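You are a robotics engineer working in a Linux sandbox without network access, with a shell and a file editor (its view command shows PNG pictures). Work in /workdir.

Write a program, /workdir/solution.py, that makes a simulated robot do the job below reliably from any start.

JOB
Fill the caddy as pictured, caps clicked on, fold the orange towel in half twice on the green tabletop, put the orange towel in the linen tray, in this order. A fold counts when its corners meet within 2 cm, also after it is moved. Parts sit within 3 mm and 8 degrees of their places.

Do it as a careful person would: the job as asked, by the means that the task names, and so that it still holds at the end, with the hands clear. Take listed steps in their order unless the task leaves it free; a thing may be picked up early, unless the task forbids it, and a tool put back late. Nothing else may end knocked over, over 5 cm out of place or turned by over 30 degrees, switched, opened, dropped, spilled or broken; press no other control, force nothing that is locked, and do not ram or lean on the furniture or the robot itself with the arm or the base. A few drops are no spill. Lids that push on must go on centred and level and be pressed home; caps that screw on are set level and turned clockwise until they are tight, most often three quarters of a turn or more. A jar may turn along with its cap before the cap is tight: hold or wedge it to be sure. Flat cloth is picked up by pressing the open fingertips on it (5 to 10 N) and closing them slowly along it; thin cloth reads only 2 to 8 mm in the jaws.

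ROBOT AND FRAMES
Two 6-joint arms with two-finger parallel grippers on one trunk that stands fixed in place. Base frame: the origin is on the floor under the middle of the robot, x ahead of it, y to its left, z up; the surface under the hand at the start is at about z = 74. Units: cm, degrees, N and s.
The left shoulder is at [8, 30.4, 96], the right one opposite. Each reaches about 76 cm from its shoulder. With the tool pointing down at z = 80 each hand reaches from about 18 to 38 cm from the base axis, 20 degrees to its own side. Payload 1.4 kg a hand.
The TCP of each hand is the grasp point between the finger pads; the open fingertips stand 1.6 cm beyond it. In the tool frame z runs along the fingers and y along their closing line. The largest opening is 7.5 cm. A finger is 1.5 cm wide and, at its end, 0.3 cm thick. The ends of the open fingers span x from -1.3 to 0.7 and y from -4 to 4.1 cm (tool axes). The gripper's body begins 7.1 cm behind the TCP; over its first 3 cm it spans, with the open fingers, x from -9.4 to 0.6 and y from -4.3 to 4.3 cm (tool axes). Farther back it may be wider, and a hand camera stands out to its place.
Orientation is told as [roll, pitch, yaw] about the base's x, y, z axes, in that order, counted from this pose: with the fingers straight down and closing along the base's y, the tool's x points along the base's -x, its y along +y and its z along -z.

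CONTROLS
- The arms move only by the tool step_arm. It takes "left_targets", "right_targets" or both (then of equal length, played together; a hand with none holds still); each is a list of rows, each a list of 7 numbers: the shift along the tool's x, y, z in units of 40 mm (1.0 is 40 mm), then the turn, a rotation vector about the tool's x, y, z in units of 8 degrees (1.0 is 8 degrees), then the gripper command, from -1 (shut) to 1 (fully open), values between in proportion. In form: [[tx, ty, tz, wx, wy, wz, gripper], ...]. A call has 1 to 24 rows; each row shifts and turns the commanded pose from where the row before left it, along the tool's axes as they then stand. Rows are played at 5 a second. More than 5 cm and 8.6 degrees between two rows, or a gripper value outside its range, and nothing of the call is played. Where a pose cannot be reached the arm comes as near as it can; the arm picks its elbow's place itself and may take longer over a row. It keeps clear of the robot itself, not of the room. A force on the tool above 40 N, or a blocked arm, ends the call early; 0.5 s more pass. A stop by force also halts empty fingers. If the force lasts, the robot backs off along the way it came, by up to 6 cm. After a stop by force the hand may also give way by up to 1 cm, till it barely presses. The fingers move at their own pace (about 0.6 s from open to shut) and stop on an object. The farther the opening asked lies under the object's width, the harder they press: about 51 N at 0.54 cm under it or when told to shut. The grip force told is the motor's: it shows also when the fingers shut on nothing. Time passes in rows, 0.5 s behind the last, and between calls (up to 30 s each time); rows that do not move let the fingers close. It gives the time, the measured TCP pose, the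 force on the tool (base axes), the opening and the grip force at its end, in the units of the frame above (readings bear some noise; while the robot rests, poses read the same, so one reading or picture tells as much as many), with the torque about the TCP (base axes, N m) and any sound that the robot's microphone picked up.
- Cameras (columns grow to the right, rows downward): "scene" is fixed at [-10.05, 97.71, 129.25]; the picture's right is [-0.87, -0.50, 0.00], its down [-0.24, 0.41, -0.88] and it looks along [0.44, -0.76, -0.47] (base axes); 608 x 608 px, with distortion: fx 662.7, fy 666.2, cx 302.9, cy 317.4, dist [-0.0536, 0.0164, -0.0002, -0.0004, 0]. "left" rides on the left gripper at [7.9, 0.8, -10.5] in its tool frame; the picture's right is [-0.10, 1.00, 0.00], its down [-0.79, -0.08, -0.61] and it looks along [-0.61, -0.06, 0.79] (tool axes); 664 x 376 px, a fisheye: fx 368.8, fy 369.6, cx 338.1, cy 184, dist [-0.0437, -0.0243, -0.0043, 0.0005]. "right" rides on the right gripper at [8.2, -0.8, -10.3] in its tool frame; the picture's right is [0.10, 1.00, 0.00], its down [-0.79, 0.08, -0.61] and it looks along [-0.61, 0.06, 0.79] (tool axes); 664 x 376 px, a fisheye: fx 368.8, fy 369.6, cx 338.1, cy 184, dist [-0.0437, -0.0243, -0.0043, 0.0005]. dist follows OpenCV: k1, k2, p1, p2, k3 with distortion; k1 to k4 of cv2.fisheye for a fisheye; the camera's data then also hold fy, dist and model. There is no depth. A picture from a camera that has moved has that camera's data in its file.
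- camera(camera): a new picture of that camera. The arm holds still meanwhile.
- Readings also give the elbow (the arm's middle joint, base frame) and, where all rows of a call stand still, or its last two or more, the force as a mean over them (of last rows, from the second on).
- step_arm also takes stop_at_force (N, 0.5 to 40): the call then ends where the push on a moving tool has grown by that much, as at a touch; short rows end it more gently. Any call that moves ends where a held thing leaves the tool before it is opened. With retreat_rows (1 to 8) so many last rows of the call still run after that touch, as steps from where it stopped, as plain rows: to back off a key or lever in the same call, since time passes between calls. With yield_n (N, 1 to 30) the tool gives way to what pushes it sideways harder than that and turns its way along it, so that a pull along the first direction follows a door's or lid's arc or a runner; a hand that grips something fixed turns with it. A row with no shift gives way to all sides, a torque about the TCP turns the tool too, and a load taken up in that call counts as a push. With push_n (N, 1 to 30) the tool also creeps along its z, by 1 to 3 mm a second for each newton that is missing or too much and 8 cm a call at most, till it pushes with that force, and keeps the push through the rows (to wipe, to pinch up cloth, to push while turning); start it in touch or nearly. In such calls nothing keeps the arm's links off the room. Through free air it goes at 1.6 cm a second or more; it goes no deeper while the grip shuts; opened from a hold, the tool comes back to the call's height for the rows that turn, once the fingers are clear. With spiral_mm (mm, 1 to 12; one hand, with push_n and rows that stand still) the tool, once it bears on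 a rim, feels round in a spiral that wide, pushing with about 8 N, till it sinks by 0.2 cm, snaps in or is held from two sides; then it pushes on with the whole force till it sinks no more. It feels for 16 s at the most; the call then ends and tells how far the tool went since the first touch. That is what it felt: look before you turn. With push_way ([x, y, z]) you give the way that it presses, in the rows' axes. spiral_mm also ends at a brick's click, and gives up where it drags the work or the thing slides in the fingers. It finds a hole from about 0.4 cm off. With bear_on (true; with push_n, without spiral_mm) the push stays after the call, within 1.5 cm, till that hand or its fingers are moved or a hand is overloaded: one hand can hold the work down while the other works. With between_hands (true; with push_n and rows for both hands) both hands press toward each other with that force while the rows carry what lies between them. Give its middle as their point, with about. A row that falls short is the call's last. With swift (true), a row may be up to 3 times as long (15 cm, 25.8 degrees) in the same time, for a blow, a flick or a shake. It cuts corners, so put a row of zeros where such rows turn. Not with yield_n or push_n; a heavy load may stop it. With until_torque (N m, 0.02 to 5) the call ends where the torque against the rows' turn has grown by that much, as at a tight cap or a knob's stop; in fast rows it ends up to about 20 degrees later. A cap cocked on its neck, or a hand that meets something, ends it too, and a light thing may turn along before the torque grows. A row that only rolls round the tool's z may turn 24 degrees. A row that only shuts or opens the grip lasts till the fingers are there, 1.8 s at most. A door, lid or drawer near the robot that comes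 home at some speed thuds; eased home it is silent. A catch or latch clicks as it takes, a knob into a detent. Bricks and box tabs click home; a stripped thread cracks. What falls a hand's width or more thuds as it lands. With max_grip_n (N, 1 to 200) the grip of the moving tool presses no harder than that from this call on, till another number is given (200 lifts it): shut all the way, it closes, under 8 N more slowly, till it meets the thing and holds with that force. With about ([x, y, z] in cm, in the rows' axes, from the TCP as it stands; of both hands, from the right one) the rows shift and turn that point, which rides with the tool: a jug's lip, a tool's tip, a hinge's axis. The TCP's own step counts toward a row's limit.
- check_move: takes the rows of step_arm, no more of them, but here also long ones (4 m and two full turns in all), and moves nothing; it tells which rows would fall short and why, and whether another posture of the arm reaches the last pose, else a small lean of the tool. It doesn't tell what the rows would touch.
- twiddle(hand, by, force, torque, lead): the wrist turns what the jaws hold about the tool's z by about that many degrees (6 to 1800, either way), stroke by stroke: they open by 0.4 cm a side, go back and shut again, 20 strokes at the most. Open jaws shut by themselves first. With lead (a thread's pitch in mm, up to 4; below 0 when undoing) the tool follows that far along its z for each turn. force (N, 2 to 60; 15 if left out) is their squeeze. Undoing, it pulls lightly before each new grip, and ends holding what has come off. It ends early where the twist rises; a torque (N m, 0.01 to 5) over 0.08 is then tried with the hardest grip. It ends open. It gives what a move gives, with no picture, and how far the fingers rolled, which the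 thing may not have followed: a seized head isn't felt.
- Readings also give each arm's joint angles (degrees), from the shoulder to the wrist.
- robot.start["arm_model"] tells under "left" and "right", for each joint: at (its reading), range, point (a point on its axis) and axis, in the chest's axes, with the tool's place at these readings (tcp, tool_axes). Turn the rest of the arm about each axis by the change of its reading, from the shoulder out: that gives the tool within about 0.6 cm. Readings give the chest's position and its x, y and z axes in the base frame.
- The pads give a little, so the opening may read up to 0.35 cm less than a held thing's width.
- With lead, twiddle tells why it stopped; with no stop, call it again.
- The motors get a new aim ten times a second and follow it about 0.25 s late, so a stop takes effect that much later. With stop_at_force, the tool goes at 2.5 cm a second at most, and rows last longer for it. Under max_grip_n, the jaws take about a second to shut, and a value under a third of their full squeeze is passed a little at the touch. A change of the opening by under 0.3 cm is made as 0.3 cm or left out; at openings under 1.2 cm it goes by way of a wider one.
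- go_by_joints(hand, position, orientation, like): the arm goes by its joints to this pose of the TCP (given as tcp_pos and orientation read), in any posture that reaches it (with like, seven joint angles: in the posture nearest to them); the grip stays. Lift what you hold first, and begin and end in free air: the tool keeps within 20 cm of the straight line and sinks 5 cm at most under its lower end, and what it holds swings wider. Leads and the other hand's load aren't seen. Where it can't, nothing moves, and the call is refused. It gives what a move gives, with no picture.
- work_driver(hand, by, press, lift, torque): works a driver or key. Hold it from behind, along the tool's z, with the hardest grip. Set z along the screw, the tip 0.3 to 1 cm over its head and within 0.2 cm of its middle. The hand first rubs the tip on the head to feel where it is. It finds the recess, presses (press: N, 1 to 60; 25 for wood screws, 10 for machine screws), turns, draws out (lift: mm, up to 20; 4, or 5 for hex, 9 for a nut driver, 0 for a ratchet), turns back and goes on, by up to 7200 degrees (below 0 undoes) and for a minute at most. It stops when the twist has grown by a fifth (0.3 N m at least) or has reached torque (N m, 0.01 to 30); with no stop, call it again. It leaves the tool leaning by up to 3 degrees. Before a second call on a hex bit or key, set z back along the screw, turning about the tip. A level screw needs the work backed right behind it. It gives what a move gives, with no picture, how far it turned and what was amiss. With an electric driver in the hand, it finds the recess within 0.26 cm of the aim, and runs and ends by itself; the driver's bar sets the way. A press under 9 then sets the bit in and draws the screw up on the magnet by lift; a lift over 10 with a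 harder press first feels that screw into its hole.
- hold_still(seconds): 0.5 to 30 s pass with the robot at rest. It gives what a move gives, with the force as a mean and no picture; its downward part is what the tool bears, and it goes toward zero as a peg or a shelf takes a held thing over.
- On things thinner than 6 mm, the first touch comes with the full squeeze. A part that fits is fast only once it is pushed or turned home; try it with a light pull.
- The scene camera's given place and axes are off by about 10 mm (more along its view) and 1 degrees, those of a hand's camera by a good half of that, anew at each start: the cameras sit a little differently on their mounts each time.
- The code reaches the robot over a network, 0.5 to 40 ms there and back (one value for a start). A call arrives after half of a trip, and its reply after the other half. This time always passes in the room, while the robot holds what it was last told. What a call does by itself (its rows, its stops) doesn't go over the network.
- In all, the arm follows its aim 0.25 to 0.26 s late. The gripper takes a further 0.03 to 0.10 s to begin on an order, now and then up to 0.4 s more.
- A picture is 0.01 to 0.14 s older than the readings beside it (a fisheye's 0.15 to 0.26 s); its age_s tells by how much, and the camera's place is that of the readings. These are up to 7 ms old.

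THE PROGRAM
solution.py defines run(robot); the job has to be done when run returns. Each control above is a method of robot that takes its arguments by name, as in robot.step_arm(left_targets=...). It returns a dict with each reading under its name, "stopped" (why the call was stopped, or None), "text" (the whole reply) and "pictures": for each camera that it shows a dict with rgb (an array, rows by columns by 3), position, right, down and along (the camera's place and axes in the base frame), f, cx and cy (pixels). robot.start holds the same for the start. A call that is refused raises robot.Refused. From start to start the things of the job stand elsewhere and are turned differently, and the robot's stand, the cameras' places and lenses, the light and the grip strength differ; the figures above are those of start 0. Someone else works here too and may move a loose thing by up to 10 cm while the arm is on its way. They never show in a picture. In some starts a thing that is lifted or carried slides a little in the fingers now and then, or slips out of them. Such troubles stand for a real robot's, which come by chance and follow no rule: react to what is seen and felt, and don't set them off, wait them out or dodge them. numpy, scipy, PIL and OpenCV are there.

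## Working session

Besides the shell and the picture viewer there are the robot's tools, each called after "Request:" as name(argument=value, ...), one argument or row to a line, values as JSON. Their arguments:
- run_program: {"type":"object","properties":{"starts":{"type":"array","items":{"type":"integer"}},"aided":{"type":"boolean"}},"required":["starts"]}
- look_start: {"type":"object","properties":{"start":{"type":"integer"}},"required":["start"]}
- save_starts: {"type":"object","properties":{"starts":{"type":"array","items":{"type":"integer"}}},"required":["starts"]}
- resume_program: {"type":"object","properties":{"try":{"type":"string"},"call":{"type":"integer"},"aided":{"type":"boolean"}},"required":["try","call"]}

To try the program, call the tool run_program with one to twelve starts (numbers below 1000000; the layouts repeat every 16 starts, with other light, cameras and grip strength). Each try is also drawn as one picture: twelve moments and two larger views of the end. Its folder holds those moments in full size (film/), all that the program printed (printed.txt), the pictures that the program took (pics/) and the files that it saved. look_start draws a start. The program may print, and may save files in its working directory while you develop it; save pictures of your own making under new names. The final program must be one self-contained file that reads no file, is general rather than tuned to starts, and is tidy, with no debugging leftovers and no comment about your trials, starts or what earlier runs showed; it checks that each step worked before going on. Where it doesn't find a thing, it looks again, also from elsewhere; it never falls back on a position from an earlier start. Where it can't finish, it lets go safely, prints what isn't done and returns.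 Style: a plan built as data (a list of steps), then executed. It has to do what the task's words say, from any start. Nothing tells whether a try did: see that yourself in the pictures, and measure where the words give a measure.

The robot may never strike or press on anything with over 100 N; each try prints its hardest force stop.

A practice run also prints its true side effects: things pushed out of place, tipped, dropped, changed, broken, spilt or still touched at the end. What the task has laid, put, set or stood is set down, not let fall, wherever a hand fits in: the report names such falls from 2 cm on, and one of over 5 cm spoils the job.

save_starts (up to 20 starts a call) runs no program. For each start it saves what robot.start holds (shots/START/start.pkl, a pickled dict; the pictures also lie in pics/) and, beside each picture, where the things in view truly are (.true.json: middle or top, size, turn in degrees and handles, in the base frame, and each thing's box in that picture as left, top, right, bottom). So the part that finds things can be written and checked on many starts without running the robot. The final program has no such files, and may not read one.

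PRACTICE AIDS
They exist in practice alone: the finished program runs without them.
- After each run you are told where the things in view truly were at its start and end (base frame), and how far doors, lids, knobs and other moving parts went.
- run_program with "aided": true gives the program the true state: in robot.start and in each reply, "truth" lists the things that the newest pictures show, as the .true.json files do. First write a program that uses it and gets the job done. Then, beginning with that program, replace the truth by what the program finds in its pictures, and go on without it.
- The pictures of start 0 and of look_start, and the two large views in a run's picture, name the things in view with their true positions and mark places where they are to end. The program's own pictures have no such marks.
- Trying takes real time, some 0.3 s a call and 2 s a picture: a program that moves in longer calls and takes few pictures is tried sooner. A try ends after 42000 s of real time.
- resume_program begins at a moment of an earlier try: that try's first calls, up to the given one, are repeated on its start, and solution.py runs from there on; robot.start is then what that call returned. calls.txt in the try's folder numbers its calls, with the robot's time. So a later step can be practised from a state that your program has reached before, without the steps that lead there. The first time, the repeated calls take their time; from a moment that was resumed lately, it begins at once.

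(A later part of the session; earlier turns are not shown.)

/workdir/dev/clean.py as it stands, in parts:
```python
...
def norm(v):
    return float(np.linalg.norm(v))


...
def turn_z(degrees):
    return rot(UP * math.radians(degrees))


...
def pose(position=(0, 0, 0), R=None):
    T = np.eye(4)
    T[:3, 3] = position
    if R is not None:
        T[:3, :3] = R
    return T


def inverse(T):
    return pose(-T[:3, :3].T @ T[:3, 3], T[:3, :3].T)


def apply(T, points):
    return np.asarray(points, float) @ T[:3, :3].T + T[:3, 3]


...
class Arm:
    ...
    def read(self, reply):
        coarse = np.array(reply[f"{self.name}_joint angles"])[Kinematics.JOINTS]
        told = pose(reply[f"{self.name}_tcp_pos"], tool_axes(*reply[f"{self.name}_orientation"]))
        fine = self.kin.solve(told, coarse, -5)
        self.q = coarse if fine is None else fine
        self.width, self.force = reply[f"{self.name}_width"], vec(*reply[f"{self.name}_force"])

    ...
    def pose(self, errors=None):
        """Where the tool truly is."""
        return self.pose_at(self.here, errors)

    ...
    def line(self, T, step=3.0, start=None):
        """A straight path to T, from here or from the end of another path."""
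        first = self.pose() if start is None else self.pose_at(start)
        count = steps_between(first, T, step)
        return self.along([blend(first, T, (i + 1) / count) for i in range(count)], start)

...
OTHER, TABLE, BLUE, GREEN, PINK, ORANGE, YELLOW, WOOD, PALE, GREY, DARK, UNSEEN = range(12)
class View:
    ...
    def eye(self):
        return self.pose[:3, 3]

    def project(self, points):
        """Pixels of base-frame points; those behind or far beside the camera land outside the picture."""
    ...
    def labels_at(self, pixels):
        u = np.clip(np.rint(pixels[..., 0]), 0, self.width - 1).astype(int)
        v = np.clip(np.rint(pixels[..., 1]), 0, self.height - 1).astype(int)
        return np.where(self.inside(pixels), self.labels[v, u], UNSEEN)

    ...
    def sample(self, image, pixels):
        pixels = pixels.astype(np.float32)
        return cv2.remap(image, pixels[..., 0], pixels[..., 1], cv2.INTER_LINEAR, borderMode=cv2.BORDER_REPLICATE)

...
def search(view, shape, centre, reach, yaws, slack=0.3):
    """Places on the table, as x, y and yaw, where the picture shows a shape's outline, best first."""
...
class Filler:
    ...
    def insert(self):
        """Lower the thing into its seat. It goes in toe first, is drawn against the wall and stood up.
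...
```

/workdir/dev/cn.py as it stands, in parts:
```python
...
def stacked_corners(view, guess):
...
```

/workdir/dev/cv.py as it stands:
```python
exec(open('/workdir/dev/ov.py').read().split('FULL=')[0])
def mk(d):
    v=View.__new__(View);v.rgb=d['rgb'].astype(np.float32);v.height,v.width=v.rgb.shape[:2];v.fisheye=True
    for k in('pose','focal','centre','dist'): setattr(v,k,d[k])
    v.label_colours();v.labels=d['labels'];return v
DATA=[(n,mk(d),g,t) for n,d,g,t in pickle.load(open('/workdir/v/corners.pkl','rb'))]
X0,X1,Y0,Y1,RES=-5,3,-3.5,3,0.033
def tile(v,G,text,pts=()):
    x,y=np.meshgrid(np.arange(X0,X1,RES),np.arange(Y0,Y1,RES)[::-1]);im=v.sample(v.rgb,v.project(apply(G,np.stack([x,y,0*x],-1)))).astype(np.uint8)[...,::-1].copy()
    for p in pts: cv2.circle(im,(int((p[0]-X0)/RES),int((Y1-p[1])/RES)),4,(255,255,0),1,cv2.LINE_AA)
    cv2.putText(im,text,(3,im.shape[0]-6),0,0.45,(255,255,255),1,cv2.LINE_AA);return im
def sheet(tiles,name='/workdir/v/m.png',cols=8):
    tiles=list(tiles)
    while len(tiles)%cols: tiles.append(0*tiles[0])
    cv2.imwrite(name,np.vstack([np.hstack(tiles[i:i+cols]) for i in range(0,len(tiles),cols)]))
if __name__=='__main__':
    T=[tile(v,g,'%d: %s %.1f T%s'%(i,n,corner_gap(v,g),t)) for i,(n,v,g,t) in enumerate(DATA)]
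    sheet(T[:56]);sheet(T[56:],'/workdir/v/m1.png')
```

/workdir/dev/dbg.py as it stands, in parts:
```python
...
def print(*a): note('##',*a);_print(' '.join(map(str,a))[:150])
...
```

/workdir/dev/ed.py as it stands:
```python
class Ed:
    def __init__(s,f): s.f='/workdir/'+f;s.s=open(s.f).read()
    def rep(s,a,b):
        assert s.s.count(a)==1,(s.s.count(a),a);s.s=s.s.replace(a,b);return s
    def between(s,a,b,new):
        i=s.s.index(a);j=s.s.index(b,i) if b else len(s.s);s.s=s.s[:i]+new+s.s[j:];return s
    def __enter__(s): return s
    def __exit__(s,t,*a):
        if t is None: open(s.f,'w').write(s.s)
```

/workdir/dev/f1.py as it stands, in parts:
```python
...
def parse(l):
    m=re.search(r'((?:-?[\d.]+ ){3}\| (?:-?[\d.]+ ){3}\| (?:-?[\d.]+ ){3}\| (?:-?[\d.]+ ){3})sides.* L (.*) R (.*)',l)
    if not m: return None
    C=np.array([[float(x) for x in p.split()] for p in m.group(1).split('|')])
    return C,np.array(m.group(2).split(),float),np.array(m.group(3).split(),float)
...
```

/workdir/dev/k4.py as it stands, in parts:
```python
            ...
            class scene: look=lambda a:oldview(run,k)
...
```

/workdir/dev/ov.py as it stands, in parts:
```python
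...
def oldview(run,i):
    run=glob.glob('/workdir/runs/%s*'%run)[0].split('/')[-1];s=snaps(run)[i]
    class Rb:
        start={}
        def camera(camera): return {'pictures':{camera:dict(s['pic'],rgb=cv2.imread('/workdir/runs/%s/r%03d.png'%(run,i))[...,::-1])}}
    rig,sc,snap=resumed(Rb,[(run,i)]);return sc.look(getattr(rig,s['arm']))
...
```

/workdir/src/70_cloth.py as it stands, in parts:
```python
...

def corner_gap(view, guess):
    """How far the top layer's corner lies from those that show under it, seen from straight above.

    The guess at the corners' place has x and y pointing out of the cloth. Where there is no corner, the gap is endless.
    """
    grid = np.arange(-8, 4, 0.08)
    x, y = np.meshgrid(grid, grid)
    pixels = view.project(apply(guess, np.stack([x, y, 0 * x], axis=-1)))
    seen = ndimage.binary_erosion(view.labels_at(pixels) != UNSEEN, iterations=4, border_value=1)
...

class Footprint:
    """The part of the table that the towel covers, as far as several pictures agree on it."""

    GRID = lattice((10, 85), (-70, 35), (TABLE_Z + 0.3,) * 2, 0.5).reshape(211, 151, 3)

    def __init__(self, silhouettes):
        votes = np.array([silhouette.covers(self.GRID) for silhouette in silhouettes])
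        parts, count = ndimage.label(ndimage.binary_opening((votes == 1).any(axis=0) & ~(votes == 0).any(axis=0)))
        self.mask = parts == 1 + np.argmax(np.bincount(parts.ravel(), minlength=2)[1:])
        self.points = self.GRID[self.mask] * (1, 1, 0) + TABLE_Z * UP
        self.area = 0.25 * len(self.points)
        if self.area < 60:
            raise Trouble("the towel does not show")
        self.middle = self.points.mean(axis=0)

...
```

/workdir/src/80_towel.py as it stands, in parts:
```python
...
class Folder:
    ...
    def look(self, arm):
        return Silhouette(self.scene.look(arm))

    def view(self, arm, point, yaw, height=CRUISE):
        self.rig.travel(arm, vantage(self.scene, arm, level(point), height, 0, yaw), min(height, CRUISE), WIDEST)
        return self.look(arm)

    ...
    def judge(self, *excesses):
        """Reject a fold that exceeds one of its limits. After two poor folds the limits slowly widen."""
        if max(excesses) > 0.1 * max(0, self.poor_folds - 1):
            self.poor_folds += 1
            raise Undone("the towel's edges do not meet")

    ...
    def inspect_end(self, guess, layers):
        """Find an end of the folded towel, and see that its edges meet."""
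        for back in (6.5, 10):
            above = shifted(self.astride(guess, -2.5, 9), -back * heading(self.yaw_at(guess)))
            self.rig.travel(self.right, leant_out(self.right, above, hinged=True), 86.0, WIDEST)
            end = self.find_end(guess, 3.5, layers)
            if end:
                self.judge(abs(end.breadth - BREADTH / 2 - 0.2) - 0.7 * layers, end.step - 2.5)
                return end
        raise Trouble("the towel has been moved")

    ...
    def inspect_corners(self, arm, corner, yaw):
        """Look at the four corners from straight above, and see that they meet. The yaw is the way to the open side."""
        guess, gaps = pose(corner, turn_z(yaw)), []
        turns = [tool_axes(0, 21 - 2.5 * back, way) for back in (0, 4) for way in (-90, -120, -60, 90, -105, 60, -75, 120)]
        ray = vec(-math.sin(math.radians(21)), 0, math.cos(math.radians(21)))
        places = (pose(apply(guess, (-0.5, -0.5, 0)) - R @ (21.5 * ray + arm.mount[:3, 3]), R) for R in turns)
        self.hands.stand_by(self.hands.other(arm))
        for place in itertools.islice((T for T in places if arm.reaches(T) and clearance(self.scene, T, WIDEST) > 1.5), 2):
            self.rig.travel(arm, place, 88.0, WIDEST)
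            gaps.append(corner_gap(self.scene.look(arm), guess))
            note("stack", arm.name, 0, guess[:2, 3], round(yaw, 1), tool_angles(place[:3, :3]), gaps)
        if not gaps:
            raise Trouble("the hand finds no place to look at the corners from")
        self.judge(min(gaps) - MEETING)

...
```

View /workdir/v/m.png

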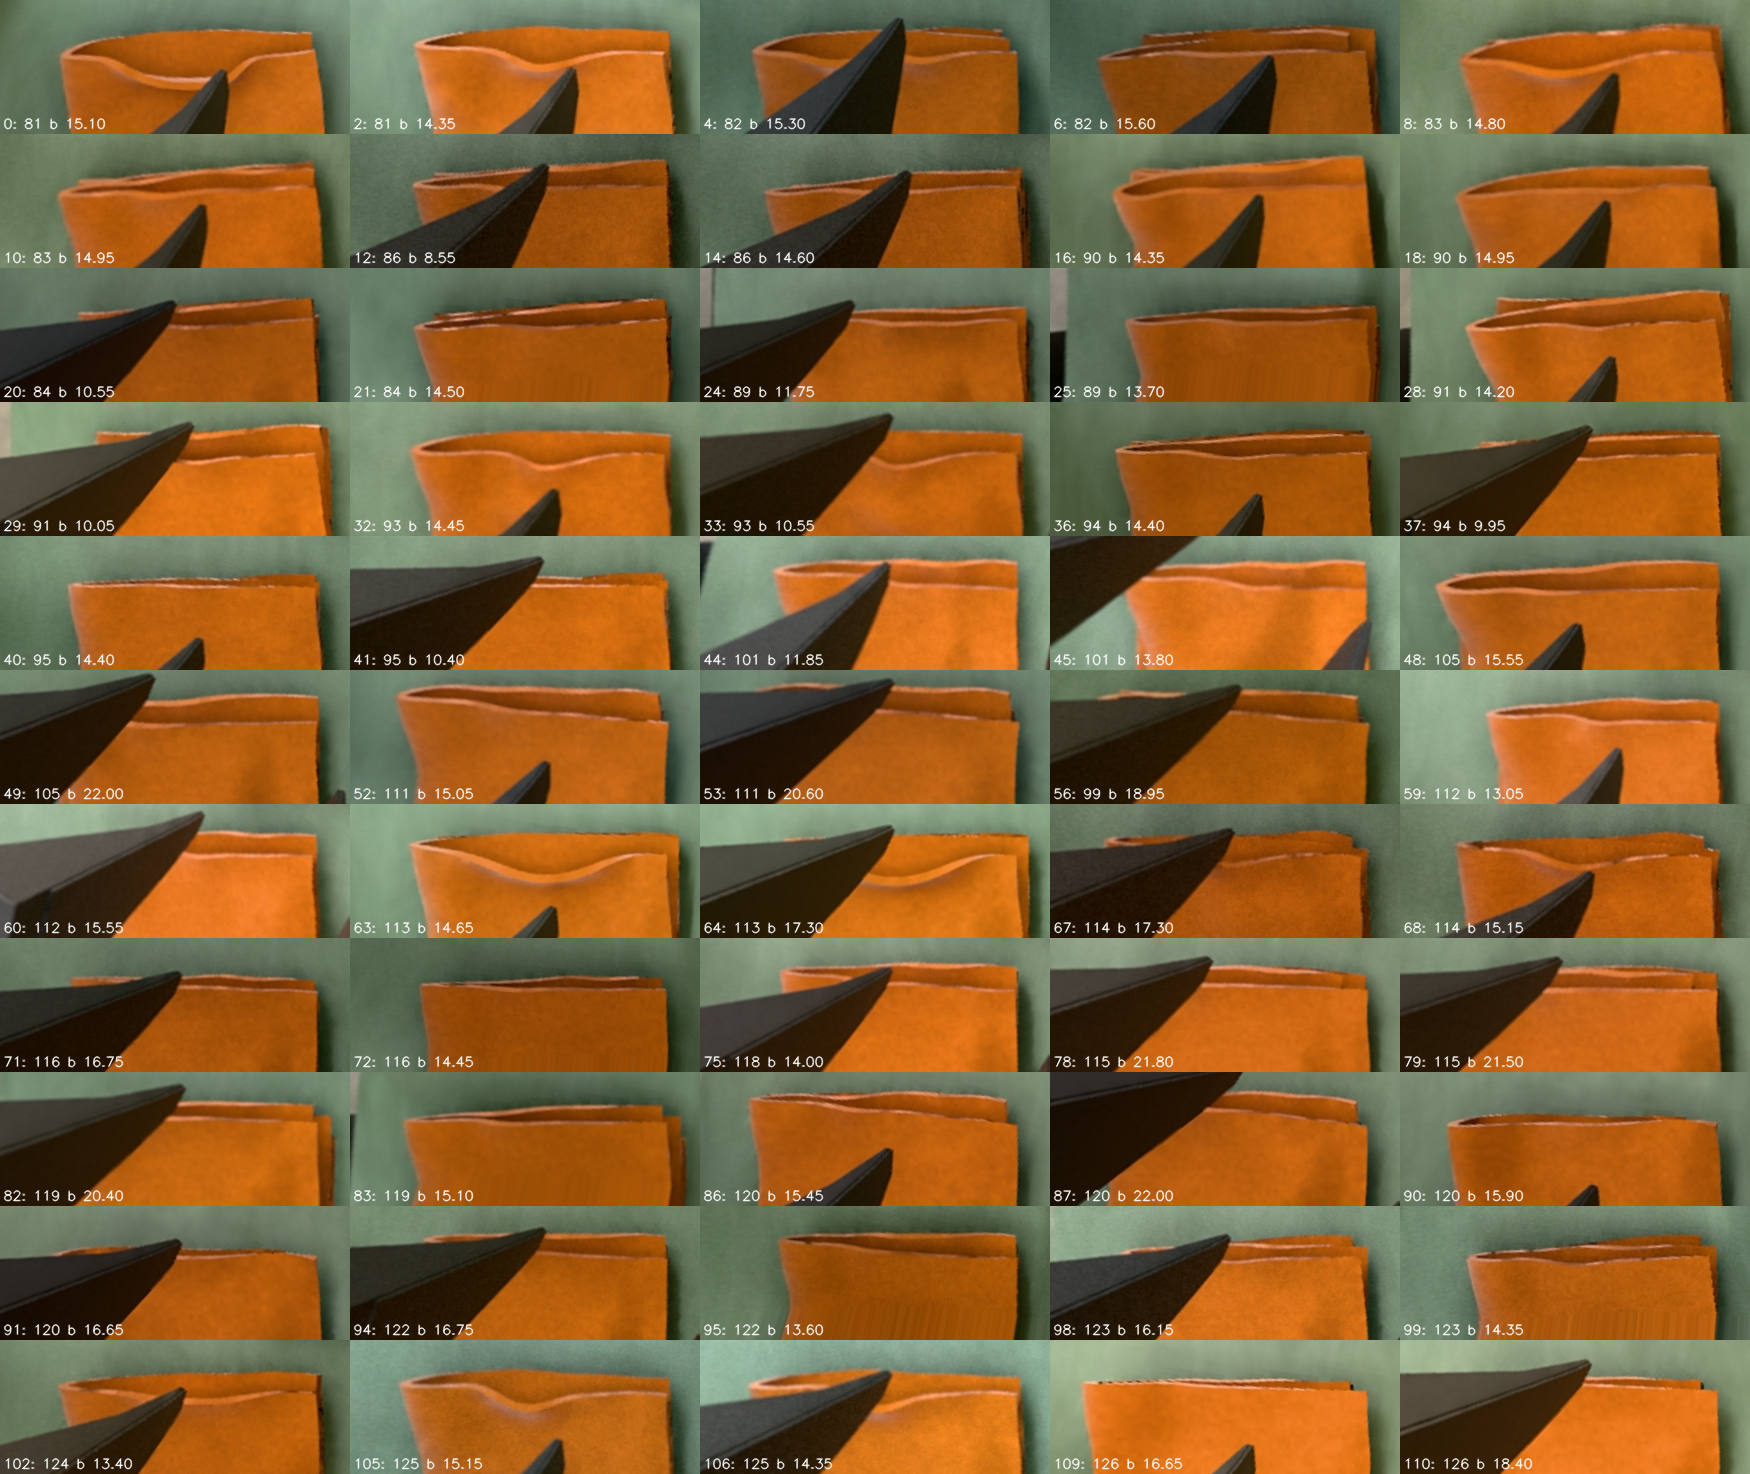

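```bash
cd /workdir && cat > dev/co.py <<'E'
exec(open('/workdir/dev/cn.py').read().split("\nif __name__")[0])
exec(open('dev/f1.py').read().split('for f in')[0])
T=[];X0,X1,Y0,Y1,RES=-5.5,2.5,-2,4,0.025
for f in sorted(glob.glob('runs/092*/log.txt')):
    run=f.split('/')[1]
    for l in open(f):
        p=parse(l)
        if p: C=p[0]
        m=re.search(r'\[(\d+) c\d+\] stack (\w+) (\d) \[(.*?)\] (-?[\d.]+)',l)
        if m and m.group(3)=='8':
            v=oldview(run,int(m.group(1)));g=pose((*map(float,m.group(4).split()),75.6 if m.group(2)=='left' else 76),turn_z(float(m.group(5))))
            P=np.array(stacked_corners(v,g)).reshape(-1,3);P=P[P[:,2]>0.25,:2];c=P[0] if len(P) else np.zeros(2)
            L=apply(inverse(g),C);L=L[np.argsort(-L[:,2])]
            T.append(tile(v,g@pose((*c,0)),'%s %.1f T %s'%(run[9:],np.ptp(P[:,0]) if len(P) else 9,(L[1:,0]-L[0,0]).round(1)),P-c))
sheet(T,cols=5)
E
python3 dev/co.py
```

```text
(no output)
```

View /workdir/v/m.png

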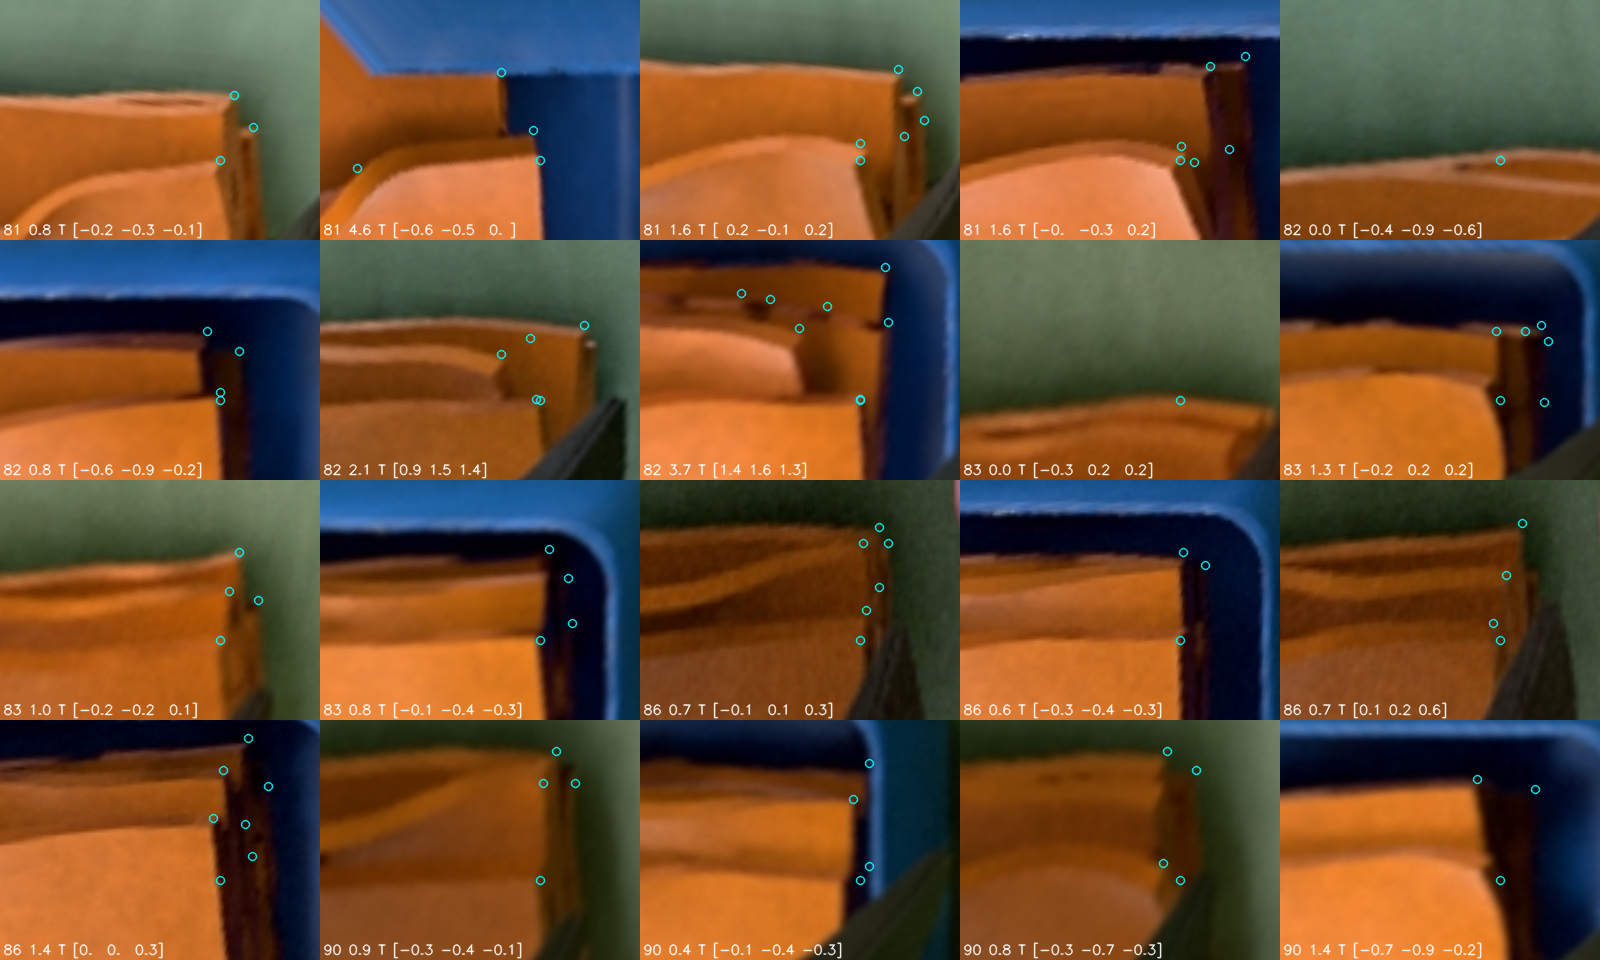

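```bash
cd /workdir && python3 - <<'E'
import sys,re
sys.path.insert(0,'dev')
from ed import Ed
s=open('src/70_cloth.py').read()
a=s.index('def corner_gap');b=s.index('class Footprint')
new='''def largest(mask):
    parts, _ = ndimage.label(mask)
    return parts == 1 + np.argmax(np.bincount(parts.ravel(), minlength=2)[1:])


class Stack:
    """The corners of the folded towel, seen from straight above. The guess at their place has x and y pointing out of the cloth."""

    GRID = np.arange(-9, 5, 0.08)
    X, Y = np.meshgrid(GRID, GRID)

    def __init__(self, view, guess):
        pixels = view.project(apply(guess, np.stack([self.X, self.Y, 0 * self.X], axis=-1)))
        self.seen = ndimage.binary_erosion(view.labels_at(pixels) != UNSEEN, iterations=4, border_value=1)
        self.cloth = largest(ndimage.binary_opening(self.seen & (view.sample(view.ruddy, pixels) > 0.4), iterations=2))
        self.light = np.log(view.sample(view.rgb, pixels) + 40)

    def slope(self, axis, smooth, colours=3):
        order = np.eye(3, dtype=int)[axis]
        slopes = ndimage.gaussian_filter(self.light[..., :colours], np.where(order, 1.5, (smooth, smooth, 0)), order)
        return np.linalg.norm(slopes, axis=2)

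    def edges(self, slope, axis, least):
        clear = slope > max(least, 4 * np.median(slope[self.cloth]))
        return self.seen & clear & (slope == ndimage.maximum_filter1d(slope, 9, axis))

    def top_corner(self):
        """Where the innermost edges meet, or None."""
        grid, x, y = self.GRID, self.X, self.Y
        ends, sides = np.where(self.cloth, y, -99).max(axis=0), np.where(self.cloth, x, -99).max(axis=1)
        if min(ends.max(), sides.max()) < -3.5:
            return None
        side = np.median(sides[np.abs(grid - ends.max() + 3) < 1])
        columns = np.abs(grid - side + 1.3) < 0.7
        if not columns.any():
            return None
        end = np.median(ends[columns])
        end = np.median(np.where(self.edges(self.slope(0, 3), 0, 0.016) & (y > end - 4), y, end).min(axis=0)[columns])
        sides = np.where(self.edges(self.slope(1, 3), 1, 0.03) & (x > side - 3), x, side).min(axis=1)
        return np.median(sides[np.abs(grid - end + 0.8) < 0.4]), end

    def lower_corners(self, side, end):
        """Where the side edges end that come out from under the top layer."""
        slope = self.slope(1, 1.2, 2)
        edges = self.edges(slope, 1, 0.012) & (slope > 0.8 * self.slope(0, 1.2, 2)) & np.roll(self.cloth, 3, axis=1)
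        lines, count = ndimage.label(edges & (self.Y > end - 0.5) & (self.X > side - 5), np.ones((3, 3)))
        lines = (lines == number + 1 for number in range(count))
        return [(self.X[line][-1], self.Y[line][-1] + 0.1) for line in lines if slope[line].sum() > 0.25 or line.sum() > 6]

    def gap(self):
        """How far apart the corners lie. Unless one shows under the top one, the gap is endless."""
        top = self.top_corner()
        corners = np.array([top, *self.lower_corners(*top)] if top else [(0, 0)])
        gap = cdist(corners, corners).max()
        return gap if gap > 0.4 else math.inf


'''
open('src/70_cloth.py','w').write(s[:a]+new+s[b:])
with Ed('src/70_cloth.py') as e:
    e.rep('''        parts, count = ndimage.label(ndimage.binary_opening((votes == 1).any(axis=0) & ~(votes == 0).any(axis=0)))
        self.mask = parts == 1 + np.argmax(np.bincount(parts.ravel(), minlength=2)[1:])
''','''        self.mask = largest(ndimage.binary_opening((votes == 1).any(axis=0) & ~(votes == 0).any(axis=0)))
''')
with Ed('src/80_towel.py') as e:
    e.rep("corner_gap(self.scene.look(arm), guess)","Stack(self.scene.look(arm), guess).gap()")
    e.rep("After two poor folds the limits","After a few poor folds the limits")
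    e.rep("self.poor_folds - 1)","self.poor_folds - 3)")
    e.rep("- 0.7 * layers, end.step","- 0.9 - layers / 4, end.step")
E
cat > dev/cn.py <<'E'
exec(open('/workdir/dev/cv.py').read().split("if __name__")[0])
print(' | '.join('%s %.2f %s'%(n,Stack(v,g).gap(),t or '') for n,v,g,t in DATA))
E
python3 dev/cn.py
```

```text
Traceback (most recent call last):
  File "/workdir/dev/cn.py", line 2, in <module>
    print(' | '.join('%s %.2f %s'%(n,Stack(v,g).gap(),t or '') for n,v,g,t in DATA))
          ~~~~~~~~~~^^^^^^^^^^^^^^^^^^^^^^^^^^^^^^^^^^^^^^^^^^^^^^^^^^^^^^^^^^^^^^^
  File "/workdir/dev/cn.py", line 2, in <genexpr>
    print(' | '.join('%s %.2f %s'%(n,Stack(v,g).gap(),t or '') for n,v,g,t in DATA))
                                     ~~~~~~~~~~~~~~^^
  File "<string>", line 157, in gap
  File "<string>", line 152, in lower_corners
AttributeError: 'bool' object has no attribute 'sum'
```

```bash
cd /workdir && wc -l src/*; cat src/35_things.py
```

```text
   138 src/10_geometry.py
   351 src/20_arm.py
   310 src/30_vision.py
   105 src/35_things.py
   287 src/40_scene.py
   161 src/50_reach.py
   378 src/60_parts.py
   198 src/70_cloth.py
   147 src/75_hands.py
    50 src/78_bench.py
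   562 src/80_towel.py
    68 src/90_plan.py
  2755 total
# ---------------------------------------------------------------- the things of the job

WHITE = (PALE, GREY)
METAL = (PALE, GREY, DARK, WOOD, OTHER, YELLOW)
FLOOR = 0.8
COLOURS = {"blue": BLUE, "green": GREEN, "pink": PINK}
RINGS = {"blue": (3.3, 7.19), "green": (3.3, 0.98), "pink": (3.3, -5.23)}
MUG_RING, SOAP_DISH, BRUSH_DISH, SLOT = (-3.0, 7.77), (-3.17, 1.63), (-3.17, -5.06), (3.23, -9.7)
COLLAR = 9.04


def bottle_shape(colour):
    return [turned([(1.85, 0), (1.89, 0.05), (1.89, 3.3)], [colour]),
            turned([(1.92, 3.3), (1.92, 7.08)], WHITE),
            turned([(1.89, 7.08), (1.89, 7.71), (1.31, 8.48)], [colour]),
            turned([(1.34, 8.8), (1.34, COLLAR)], [colour]),
            turned([(0.89, 8.48), (0.89, 10.04), (0.76, 10.2)], [colour])]


def cap_shape(colour):
    return [turned([(1.35, 0), (1.35, 1.87), (1.23, 2.0)], [colour])]


def ring_shape(colour, at=(0, 0)):
    return [turned([(2.365, FLOOR), (2.365, 3.37)], [colour], at)]


def disc(radius, thickness, colours):
    """A coin about its middle, its faces looking along y."""
    angles = np.arange(24) * np.pi / 12
    return Piece([(radius * math.sin(a), y, radius * math.cos(a)) for a in angles
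                  for y in (-thickness / 2, thickness / 2)], colours, 0.15)


@functools.lru_cache(maxsize=64)
def finger_shape(width):
    """Both fingers in the tool's frame."""
    shape = []
    for side in (1, -1):
        def level(z, front, back, thickness):
            return [(front, side * width / 2, z), (front, side * (width / 2 + thickness), z),
                    (back, side * width / 2, z), (back, side * (width / 2 + 0.15), z)]

        tip, knee, root = level(1.65, 0.47, -0.71, 0.28), level(-0.62, 0.45, -2.49, 0.69), level(-3, 0.45, -3.93, 1.61)
        shape += [Piece(tip + knee, [DARK, GREY], 0.15), Piece(knee + root, [DARK, GREY], 0.15),
                  Piece(level(-2.9, 0.55, -4.03, 1.7) + level(-7, 1, -9, 3), [])]
    return shape


MUG = [turned([(2.15, 0), (2.47, 6.95), (2.42, 7.0)], [YELLOW])]
SOAP = [block((3.4, 5.0, 2.17), 0, WHITE, rounding=0.51)]
BRISTLES = (2.2, 6.1, 1.35)
BRUSH = [block(BRISTLES, 1.15, []), block((2.4, 6.4, 1.2), 0, METAL + (ORANGE,), rounding=0.3)]
ROUGH_BRUSH = [block((2.3, 6.2, 2.4), 0, METAL + (ORANGE,), rounding=0.3), block((1, 1, 0.5), 0.3, (WOOD, YELLOW))]
HOLDER_FOOT = 3.0
HOLDER = [block((2.7, 0.9, 2.4), 0.4, []), block((4.0, HOLDER_FOOT, 0.02), 0.38, METAL)]
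ROUGH_HOLDER = [HOLDER[1], block((1.5, 0.1, 1.5), 1.2, (YELLOW, WOOD))]
EMPTY_HOLDER = [block((3.0, 0.9, 1.0), 0.4, []), HOLDER[1]]
COIN = [disc(1.3, 0.22, (YELLOW, WOOD, OTHER))]
CADDY = [block((12.37, 21.6, 0.585), FLOOR - 0.585, WHITE, rounding=0.29),
         turned([(2.65, FLOOR), (2.65, 2.37)], WHITE, MUG_RING),
         block((4.15, 5.7, 0.87), FLOOR, WHITE, SOAP_DISH),
         block((3.15, 7.15, 0.87), FLOOR, WHITE, BRUSH_DISH),
         block((3.45, 1.0, 1.22), FLOOR, WHITE, SLOT)]
CADDY += [ring_shape(COLOURS[name], at)[0] for name, at in RINGS.items()]
TRAY = [Piece([(x * (14 + r * math.cos(a)), y * (9 + r * math.sin(a)), z) for r, z in ((1.35, 0), (1.5, 4.4))
               for a in np.radians(range(0, 91, 22)) for x in (1, -1) for y in (1, -1)], [BLUE], 0.5)]
FURNITURE = [block((40, 90, 11), TABLE_Z, [], (-4.5, 0)), turned([(6, 85), (6, 104)], [], (7, 30.4)),
             turned([(6, 85), (6, 104)], [], (7, -30.4))]


class Thing:
    """Something to be found. It lies at a spot on the table, or rides on a holder: a hand or another thing."""

    def __init__(self, name, shape, period=0, rough=None):
        self.name, self.shape, self.rough, self.period = name, shape, rough or shape, period
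        self.spot, self.index, self.placed, self.misfits = None, None, False, 0
        self.holder, self.offset, self.seated, self.hints = None, None, False, []
        self.height, self.large = max(piece.high[2] for piece in shape), shape[0].radius > 10
        self.colours = functools.reduce(lambda a, b: a | b, [piece.colours for piece in shape + self.rough])

    @property
    def found(self):
        return self.holder.found if isinstance(self.holder, Thing) else self.placed

    def pose(self):
        return on_table(*self.spot) if self.holder is None else self.holder.pose() @ self.offset

    def put_on(self, holder, offset, seated=False):
        self.holder, self.offset, self.seated, self.placed, self.hints = holder, offset, seated, True, []

    def lose(self):
        self.hints = [vec(*self.pose()[:2, 3], 0)]
        self.holder, self.offset, self.seated, self.placed, self.misfits = None, None, False, False, 0


def job_things():
    things = [Thing("caddy", CADDY, 360)]
    things += [Thing(f"{name} bottle", bottle_shape(colour)) for name, colour in COLOURS.items()]
    things += [Thing("mug", MUG)]
    things += [Thing(f"{name} cap", cap_shape(colour)) for name, colour in COLOURS.items()]
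    things += [Thing("soap", SOAP, 180), Thing("brush", BRUSH, 180, ROUGH_BRUSH),
               Thing("coin holder", HOLDER, 180, ROUGH_HOLDER), Thing("coin", COIN, 180), Thing("tray", TRAY, 180)]
    things[-2].put_on(things[-3], pose((0, 0, 1.75)))
    return {thing.name: thing for thing in things}
```

```bash
cd /workdir && cat src/40_scene.py
```

```text
# ---------------------------------------------------------------- where things are

def depth_in(region):
    """How far each cell of a map lies inside a region."""
    return ndimage.distance_transform_edt(region) - ndimage.distance_transform_edt(~region) + 0.5 - region


class Scene:
    """A Kalman filter over both arms' errors and the spots of the things on the table, and maps of the table and the towel."""

    MAP = lattice((0, 90), (-80, 80), (TABLE_Z, TABLE_Z), 1.0).reshape(161, 91, 3)

    def __init__(self, rig):
        self.rig, self.things = rig, job_things()
        self.caddy, self.tray = self.things["caddy"], self.things["tray"]
        self.bare, self.cloth, size = np.zeros(self.MAP.shape[:2], bool), np.full(self.MAP.shape[:2], 0.4), len(Arm.ERRORS)
        self.mean = np.r_[Arm.ERRORS, Arm.ERRORS, np.zeros(3 * len(self.things))]
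        self.cov = np.diag(np.r_[Arm.SPREADS, Arm.SPREADS, np.ones(3 * len(self.things))] ** 2)
        for i, arm in enumerate(rig.arms):
            arm.index, arm.errors = np.arange(size) + i * size, self.mean[i * size:(i + 1) * size]
        for i, thing in enumerate(self.things.values()):
            first = 2 * size + 3 * i
            thing.index, thing.spot = np.arange(3) + first, self.mean[first:first + 3]

    def look(self, arm):
        """A new picture from a hand's camera, with that hand's fingers masked."""
        view = View(self.rig.robot.camera(camera=arm.name)["pictures"][arm.name])
        local, kept = arm.index[15:], math.exp(-arm.travelled / 45)
        self.mean[local] *= kept
        self.cov[local] *= kept
        self.cov[:, local] *= kept
        self.cov[local, local] += (1 - kept ** 2) * Arm.SPREADS[15:] ** 2
        view.arm, view.pose, arm.travelled = arm, arm.camera(), 0.0
        fingers = finger_shape(round(max(arm.width, 0.0), 2))
        if arm.width > 3 and not self.held_by(arm):
            self.measure_fingers(view, fingers)
        robot = view.cover(fingers, arm.pose(), 5) | view.facing(FURNITURE[:1])
        view.labels[robot & view.showing(1 << DARK | 1 << GREY)] = UNSEEN
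        view.labels[view.cover(fingers, arm.pose(), 1)] = UNSEEN
        steep = np.linalg.norm(self.MAP - view.eye, axis=2) < 2 * (view.eye[2] - TABLE_Z)
        lying, shown = all(hand.width > 3 for hand in self.rig.arms), view.labels_at(view.project(self.MAP))
        plain = steep & view.showing(1 << TABLE | lying << ORANGE, shown)
        self.bare |= plain
        self.cloth += 0.4 * plain * ((shown == ORANGE) - self.cloth)
        return view

    def reader(self, values):
        """A function that reads a map at points."""
        return lambda points: ndimage.map_coordinates(values, np.moveaxis(points - self.MAP[0, 0], -1, 0)[1::-1], order=1, mode="nearest")

    def off_towel(self):
        """A function that tells how far points lie outside the towel."""
        covered = ndimage.binary_opening(self.cloth > 0.6, np.ones((4, 4)))
        return self.reader(depth_in(~covered) if covered.any() else np.full(covered.shape, 99.0))

    def room(self, without=None):
        """A function that tells how far points lie inside the bare table, with one thing thought away."""
        gaps = depth_in(ndimage.binary_fill_holes(ndimage.binary_opening(self.bare, np.ones((5, 5)))))
        for thing in self.things.values():
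            if thing.found and thing.holder is None and thing is not without:
                local = apply(inverse(thing.pose()), self.MAP.reshape(-1, 3))
                gaps = np.min([gaps] + [piece.gap(local - 9 * UP).reshape(gaps.shape) for piece in thing.shape[:2]], axis=0)
        return self.reader(gaps)

    def held_by(self, arm):
        return [thing for thing in self.things.values() if thing.holder is arm]

    def rates(self, view, where, index):
        """How the pose at which something appears in a picture changes with the state."""
        H, seen = np.zeros((6, len(self.mean))), where()
        for i in np.r_[view.arm.index, index].astype(int):
            self.mean[i] += 0.01
            H[:, i] = difference(view.pose @ inverse(view.arm.camera()) @ where(), seen) / 0.01
            self.mean[i] -= 0.01
        return H

    def correct(self, view, H, spread, step, information):
        """Take in a fitted pose, which lies a step from the expected one."""
        prior = np.linalg.inv(spread)
        gain = self.cov @ H.T @ prior
        self.mean += gain @ step
        self.cov -= gain @ (spread - np.linalg.inv(prior + information)) @ gain.T
        view.pose = view.arm.camera()

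    def measure_fingers(self, view, fingers):
        tool, H = view.arm.pose(), self.rates(view, view.arm.pose, [])
        spread = H @ self.cov @ H.T + np.linalg.inv(stiffness(0.12, 0.5))
        reach = 40 if spread[0, 0] > 0.1 else 10
        fit = fit_outline(view, fingers, tool, np.linalg.inv(spread), reach=reach, against_dark=True)
        if fit.good(35, 0.5):
            self.correct(view, H, spread, difference(fit.pose, tool), fit.information)

    def spread_of(self, view, thing):
        """The rates of a thing's apparent pose, and its covariance."""
        base = thing
        while isinstance(base.holder, Thing):
            base = base.holder
        H = self.rates(view, thing.pose, base.index)
        sight, size = thing.pose()[:3, 3] - view.eye, 2 * max(piece.radius for piece in thing.shape)
        noise = np.linalg.inv(stiffness(0.03, 0.25 + 5 / size) if base is thing else stiffness(0.15, 2.5))
        noise[:3, :3] += np.outer(sight, sight) * (0.004 + 0.001 * norm(sight) / size) ** 2
        return H, H @ self.cov @ H.T + noise

    def around(self, view, thing):
        """The other things that may hide a part of this one."""
        middle = apply(thing.pose(), (0, 0, thing.height / 2))
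        reach = max(piece.radius for piece in thing.shape) + 7
        return [(other.shape, other.pose()) for other in self.things.values() if other.found and other is not thing
                and norm(cross(other.pose()[:3, 3] - middle, unit(middle - view.eye))) < reach + 8 * other.large]

    def forget(self, thing, spot, shift=3.0, turn=15.0):
        """Start a thing's spot afresh."""
        thing.spot[:] = spot
        self.cov[thing.index] = self.cov[:, thing.index] = 0
        self.cov[thing.index, thing.index] = vec(shift, shift, turn) ** 2

    def measure(self, view, thing, start=None, share=0.6):
        """Fit a thing's outline from where it is expected, or from another start. Returns the fit, if it is sound."""
        expected = thing.pose()
        if not view.inside(view.project(apply(expected, (0, 0, thing.height / 2))), -25 - 20 * thing.height - 200 * thing.large):
            return None
        H, spread = self.spread_of(view, thing)
        prior, others = np.linalg.inv(spread), self.around(view, thing)
        fit = fit_outline(view, thing.shape, expected if start is None else start, prior, others,
                          reach=10, centre=expected)
        step = difference(fit.pose, expected)
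        inner = view.cover(thing.shape, fit.pose, -2) & (view.labels != UNSEEN)
        for shape, place in others:
            if norm(place[:3, 3] - view.eye) < norm(expected[:3, 3] - view.eye) + 4 and shape is not CADDY:
                inner &= ~view.cover(shape, place)
        filled = view.showing(thing.colours)[inner].sum() / max(inner.sum(), 1)
        enough = 0.4 * len(outline(view, thing.shape, fit.pose, others, whole=True)[0])
        surprise = step @ prior @ step
        glimpsed = start is None and thing.found and fit.good(30, 0.75) and surprise < 20
        if not (glimpsed or fit.good(max(12, min(enough, 110)), share)) or filled < 0.7 or surprise > 40:
            return None
        self.correct(view, H, spread, step, fit.information)
        return fit

    def find(self, view, thing, roam=0.0):
        """Look for a loose thing where it is expected, then round about. One that was moved gets a new spot."""
        doubt = 0.0
        if thing.found:
            doubt = math.sqrt(np.trace(self.spread_of(view, thing)[1][:2, :2]))
            if doubt < 1.2 and self.measure(view, thing, share=0.7):
                return True
            centre, reach = thing.spot.copy(), max(roam, 1.5 + 3 * doubt)
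        else:
            centre, reach = view.on_level(view.centre, TABLE_Z), 45.0
        old = self.mean.copy(), self.cov.copy()
        spots = self.candidates(view, thing, centre, reach)
        if doubt > 1.2 and thing.large:
            spots += sorted(centre + lattice((-6, 6), (-6, 6), (0, 0), 1.5), key=lambda spot: norm(spot - centre))
        for spot in spots:
            spot[2] = thing.spot[2] + wrap(spot[2] - thing.spot[2], thing.period or 1e-6)
            if thing.found and self.measure(view, thing, on_table(*spot)):
                return True
        for spot in spots if not thing.found or (roam and doubt < 1.2) else []:
            self.forget(thing, spot)
            if self.measure(view, thing, share=0.68):
                thing.put_on(None, None)
                return True
            self.mean[:], self.cov = old[0], old[1].copy()
        thing.hints += [] if thing.found else spots[:2]
        return False

    def in_plain_sight(self, view, thing):
        """Whether nearly all of a thing would show in a picture."""
        points = np.vstack([piece.corners[::5] for piece in thing.shape])
        eye_level = norm(thing.pose()[:3, 3] - view.eye)
        mask = view.labels == UNSEEN
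        for shape, place in self.around(view, thing):
            if norm(place[:3, 3] - view.eye) < eye_level + 3 and shape is not CADDY:
                mask = mask | view.cover(shape, place)
        pixels = view.project(apply(thing.pose(), points))
        hidden = view.sample(mask.astype(np.float32), pixels[None]).ravel() > 0
        return eye_level < 48 and (view.inside(pixels, 4) & ~hidden).mean() > 0.9

    def candidates(self, view, thing, centre, reach):
        if thing is self.tray:
            return search(view, TRAY, centre, reach, np.arange(-90, 90, 8), 0.9)
        if thing is not self.caddy:
            yaws = np.arange(0, thing.period or 1, 10)
            return [spot for spot in search(view, thing.rough, centre, reach, yaws) if self.may_lie_at(spot)]
        rings = [(vec(*RINGS[name]), spot[:2]) for name, colour in COLOURS.items()
                 for spot in search(view, ring_shape(colour), centre, reach + 8, [0], 0.4)]
        pairs = []
        for (a, seen_a), (b, seen_b) in itertools.combinations(rings, 2):
            if norm(a - b) > 1 and abs(norm(seen_a - seen_b) / norm(a - b) - 1) < 0.17:
                yaw = bearing(seen_a - seen_b) - bearing(a - b)
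                pairs.append((-norm(a - b), vec(*((seen_a + seen_b) / 2 - turn_z(yaw)[:2, :2] @ (a + b) / 2), yaw)))
        return [spot for _, spot in sorted(pairs, key=lambda pair: pair[0])][:5]

    def may_lie_at(self, spot):
        """Loose things lie between the robot and the picture board, whose drawings are not to be taken for them."""
        x, y, _ = apply(inverse(self.caddy.pose()), (*spot[:2], TABLE_Z))
        return self.caddy.found and spot[0] > 12 and -34 < x < 8.5 and -50 < y < 30

    def update(self, view, wanted=None):
        """Find or refresh the loose things in a picture: the large ones, then with those masked the small ones."""
        seen, things = set(), list(self.things.values())
        for group in [things[:5]] + [[thing] for thing in things[5:]]:
            for thing in group:
                if thing.holder is None and thing.name != "coin" and (thing is not self.tray or view.arm is self.rig.right):
                    if self.follow(view, thing, thing is wanted):
                        seen.add(thing)
                elif thing.seated and thing.name.endswith("bottle") and self.measure(view, thing, share=0.7):
                    seen.add(thing)
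            for thing in group:
                if thing.found:
                    self.mask(view, thing)
        return seen

    def follow(self, view, thing, wanted):
        """Find a loose thing. It is given up where the table is bare, or where its outline keeps failing to fit."""
        due = thing.found and self.in_plain_sight(view, thing)
        seen = self.find(view, thing, 14.0 if due or wanted else 0.0)
        thing.misfits = 0 if seen else thing.misfits + due
        if due and not seen and (self.shows_table(view, thing) or (thing.misfits >= 3 and (wanted or thing.height < 4))):
            thing.lose()
        return seen

    def mask(self, view, thing):
        """Blank a thing out of a picture, but for what stands before it."""
        T, own = thing.pose(), np.zeros(view.labels.shape, bool)
        for colours in {piece.colours for piece in thing.shape}:
            own |= view.cover([piece for piece in thing.shape if piece.colours == colours], T, 2) & view.showing(colours or thing.colours)
        for shape, place in self.around(view, thing):
            if norm(place[:3, 3] - view.eye) < norm(T[:3, 3] - view.eye) + 6 * (thing is self.caddy) and shape is not CADDY:
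                own &= ~view.cover(shape, place, 3)
        view.labels[own] = UNSEEN

    def glance(self):
        """Take hints of where missing things may be from the room's camera."""
        view = View(self.rig.robot.camera(camera="scene")["pictures"]["scene"])
        for thing in self.things.values():
            if thing.found:
                self.mask(view, thing)
        for thing in self.things.values():
            if not thing.found and thing.holder is None and thing is not self.tray:
                thing.hints += self.candidates(view, thing, vec(40, 25), 45.0)[:2]

    def shows_table(self, view, thing):
        """Whether there is bare table where a thing should surely be."""
        sure = np.trace(self.spread_of(view, thing)[1][:2, :2]) < 0.5
        return sure and (view.labels[view.cover(thing.shape, thing.pose())] == TABLE).mean() > 0.7

    def refit(self, view, thing, about, prior):
        """The pose of a thing that may be off the table, fitted about one of its points, or None."""
        others, expected = self.around(view, thing), thing.pose()
        if thing.name == "soap":
            view = copy.copy(view)
            white = view.cover(CADDY, self.caddy.pose(), 3) & view.showing(self.things["soap"].colours)
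            beside = white & ~view.cover(thing.shape, expected, 10)
            if beside.sum() > 300:
                plain = white & (cv2.blur(view.creamy, (3, 3)) < np.median(view.creamy[beside]) + 0.2)
                view.labels = np.where(plain, OTHER, view.labels)
            others = [([piece.painted(OTHER) for piece in shape] if shape is CADDY else shape, T) for shape, T in others]
        shape = [piece.moved(-about) for piece in thing.shape]
        if thing.name == "brush":
            shape[1] = shape[1].painted(WOOD, YELLOW, ORANGE, OTHER)
        for reach in (12, 30):
            fit = fit_outline(view, shape, expected @ pose(about), prior, others, reach=reach)
            if fit.good(12, 0.55):
                return fit.pose @ pose(-about)
        return None

    def measure_held(self, view, thing):
        """Refit how a thing sits in the fingers. Returns whether it showed."""
        tool = view.arm.pose()
        axes = np.kron(np.eye(2), tool[:3, :3])
        prior = axes @ stiffness((0.3, 0.1, 0.3), (1.5, 4, 0.7 if thing.period else 2)) @ axes.T
        seen = self.refit(view, thing, apply(inverse(thing.offset), PAD), prior)
        if seen is not None:
            thing.offset = inverse(tool) @ seen
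        return seen is not None

    def measure_seated(self, view, thing):
        """Refit how a thing sits on another. Returns whether it showed."""
        if thing.name == "brush":
            wood = view.showing(1 << WOOD | 1 << YELLOW | 1 << ORANGE)
            inside, around = (wood & view.cover(thing.shape[1:], thing.pose(), grow) for grow in (3, 25))
            return inside.sum() > max(150, 0.9 * around.sum())
        seen = self.refit(view, thing, vec(0, 0, thing.height / 2), stiffness(0.25, 5))
        if seen is not None:
            thing.offset = inverse(thing.holder.pose()) @ seen
        return seen is not None
```

```bash
cd /workdir && python3 - <<'E'
import sys
sys.path.insert(0,'dev')
from ed import Ed
with Ed('src/70_cloth.py') as e:
    e.rep("lines, count = ndimage.label(edges &","numbers, count = ndimage.label(edges &")
    e.rep("lines = (lines == number + 1","lines = (numbers == number + 1")
E
python3 dev/cn.py
```

```text
81 207l 1.17 1.3 | 81 216r 1.85 1.49 | 81 372l 1.40 1.12 | 81 380r 1.47 1.4 | 82 291l 1.62 1.5 | 82 299r 1.35 1.35 | 82 352l 1.66 1.51 | 82 360r 2.58 2.5 | 83 242l 1.55 1.32 | 83 250r 1.19 0.95 | 83 316l 1.40 1.63 | 83 324r 1.24 1.39 | 86 131l 1.54 1.4 | 86 139r 1.80 1.51 | 86 267l 1.40 1.61 | 86 275r 1.38 1.3 | 90 131l 1.80 1.53 | 90 139r 2.15 1.92 | 90 411l 1.37 1.22 | 90 419r 1.89 1.84 | 84 143l 1.28 1.25 | 84 144l 1.22 1.25 | 84 151r 1.56 1.55 | 84 152r 1.67 1.55 | 89 218l 0.93 1.26 | 89 219l 0.98 1.26 | 89 226r 1.93 1.7 | 89 227r 1.54 1.7 | 91 171l 1.63 1.7 | 91 172l 1.67 1.7 | 91 180r 1.39 1.3 | 91 181r 1.62 1.3 | 93 214l 1.09 1.25 | 93 215l 1.48 1.25 | 93 222r 1.54 1.5 | 93 223r 1.54 1.5 | 94 136l 1.15 1.33 | 94 137l 1.29 1.33 | 94 144r 1.22 1.3 | 94 145r 1.39 1.3 | 95 153l 0.74 1.43 | 95 154l 0.84 1.43 | 95 161r 1.14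 1.32 | 95 162r 1.14 1.32 | 101 494l 1.54  | 101 496l 1.55  | 101 530r 1.63 1.46 | 101 532r 1.55 1.46 | 105 678l 1.46  | 105 680l 1.46  | 105 732r 2.22 1.49 | 105 734r 1.48 1.49 | 111 1152l 1.85  | 111 1154l 1.92  | 111 1205r 1.72 1.58 | 111 1207r 1.56 1.58 | 99 482l 1.75  | 99 527r 2.02 2.01 | 99 529r 1.92 2.01 | 112 500l 1.23  | 112 502l 1.53  | 112 534r 1.46 1.5 | 112 537r 1.31 1.5 | 113 492l 1.38  | 113 494l 1.38  | 113 525r 1.44 1.25 | 113 527r 1.63 1.25 | 114 606l 1.50  | 114 608l 1.39  | 114 641r 1.48 1.22 | 114 643r 0.74 1.22 | 116 880l 0.60  | 116 885l 0.70  | 116 916r 1.44 1.36 | 116 918r 1.36 1.36 | 118 574l 1.38  | 118 610r 1.63 1.62 | 118 612r 1.63 1.62 | 115 648l 1.62  | 115 650l 1.70  | 115 682r 2.77 2.84 | 115 684r 2.90 2.84 | 119 636l 1.26  | 119 640l 1.29  | 119 672r 1.80 1.78 | 119 674r 1.96 1.78 | 120 625l 1.65  | 120 627l 1.68  | 120 661r 1.90  | 120 663r 1.87  | 120 887l inf  | 120 889l inf  | 120 922r 3.33 3.45 | 120 924r 3.33 3.45 | 122 475l 1.30  | 122 479l 1.30  | 122 512r 1.77 1.52 | 122 514r 1.72 1.52 | 123 530l 1.57  | 123 534l 1.66  | 123 567r 2.91 1.65 | 123 569r 1.14 1.65 | 124 499l 0.98  | 124 534r 1.34 1.3 | 124 536r 1.26 1.3 | 125 570l 0.84  | 125 572l 0.84  | 125 605r 1.30 1.62 | 125 607r 1.70 1.62 | 126 838l 1.19  | 126 840l 1.16  | 126 873r 1.42 1.41 | 126 875r 1.43 1.41
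```

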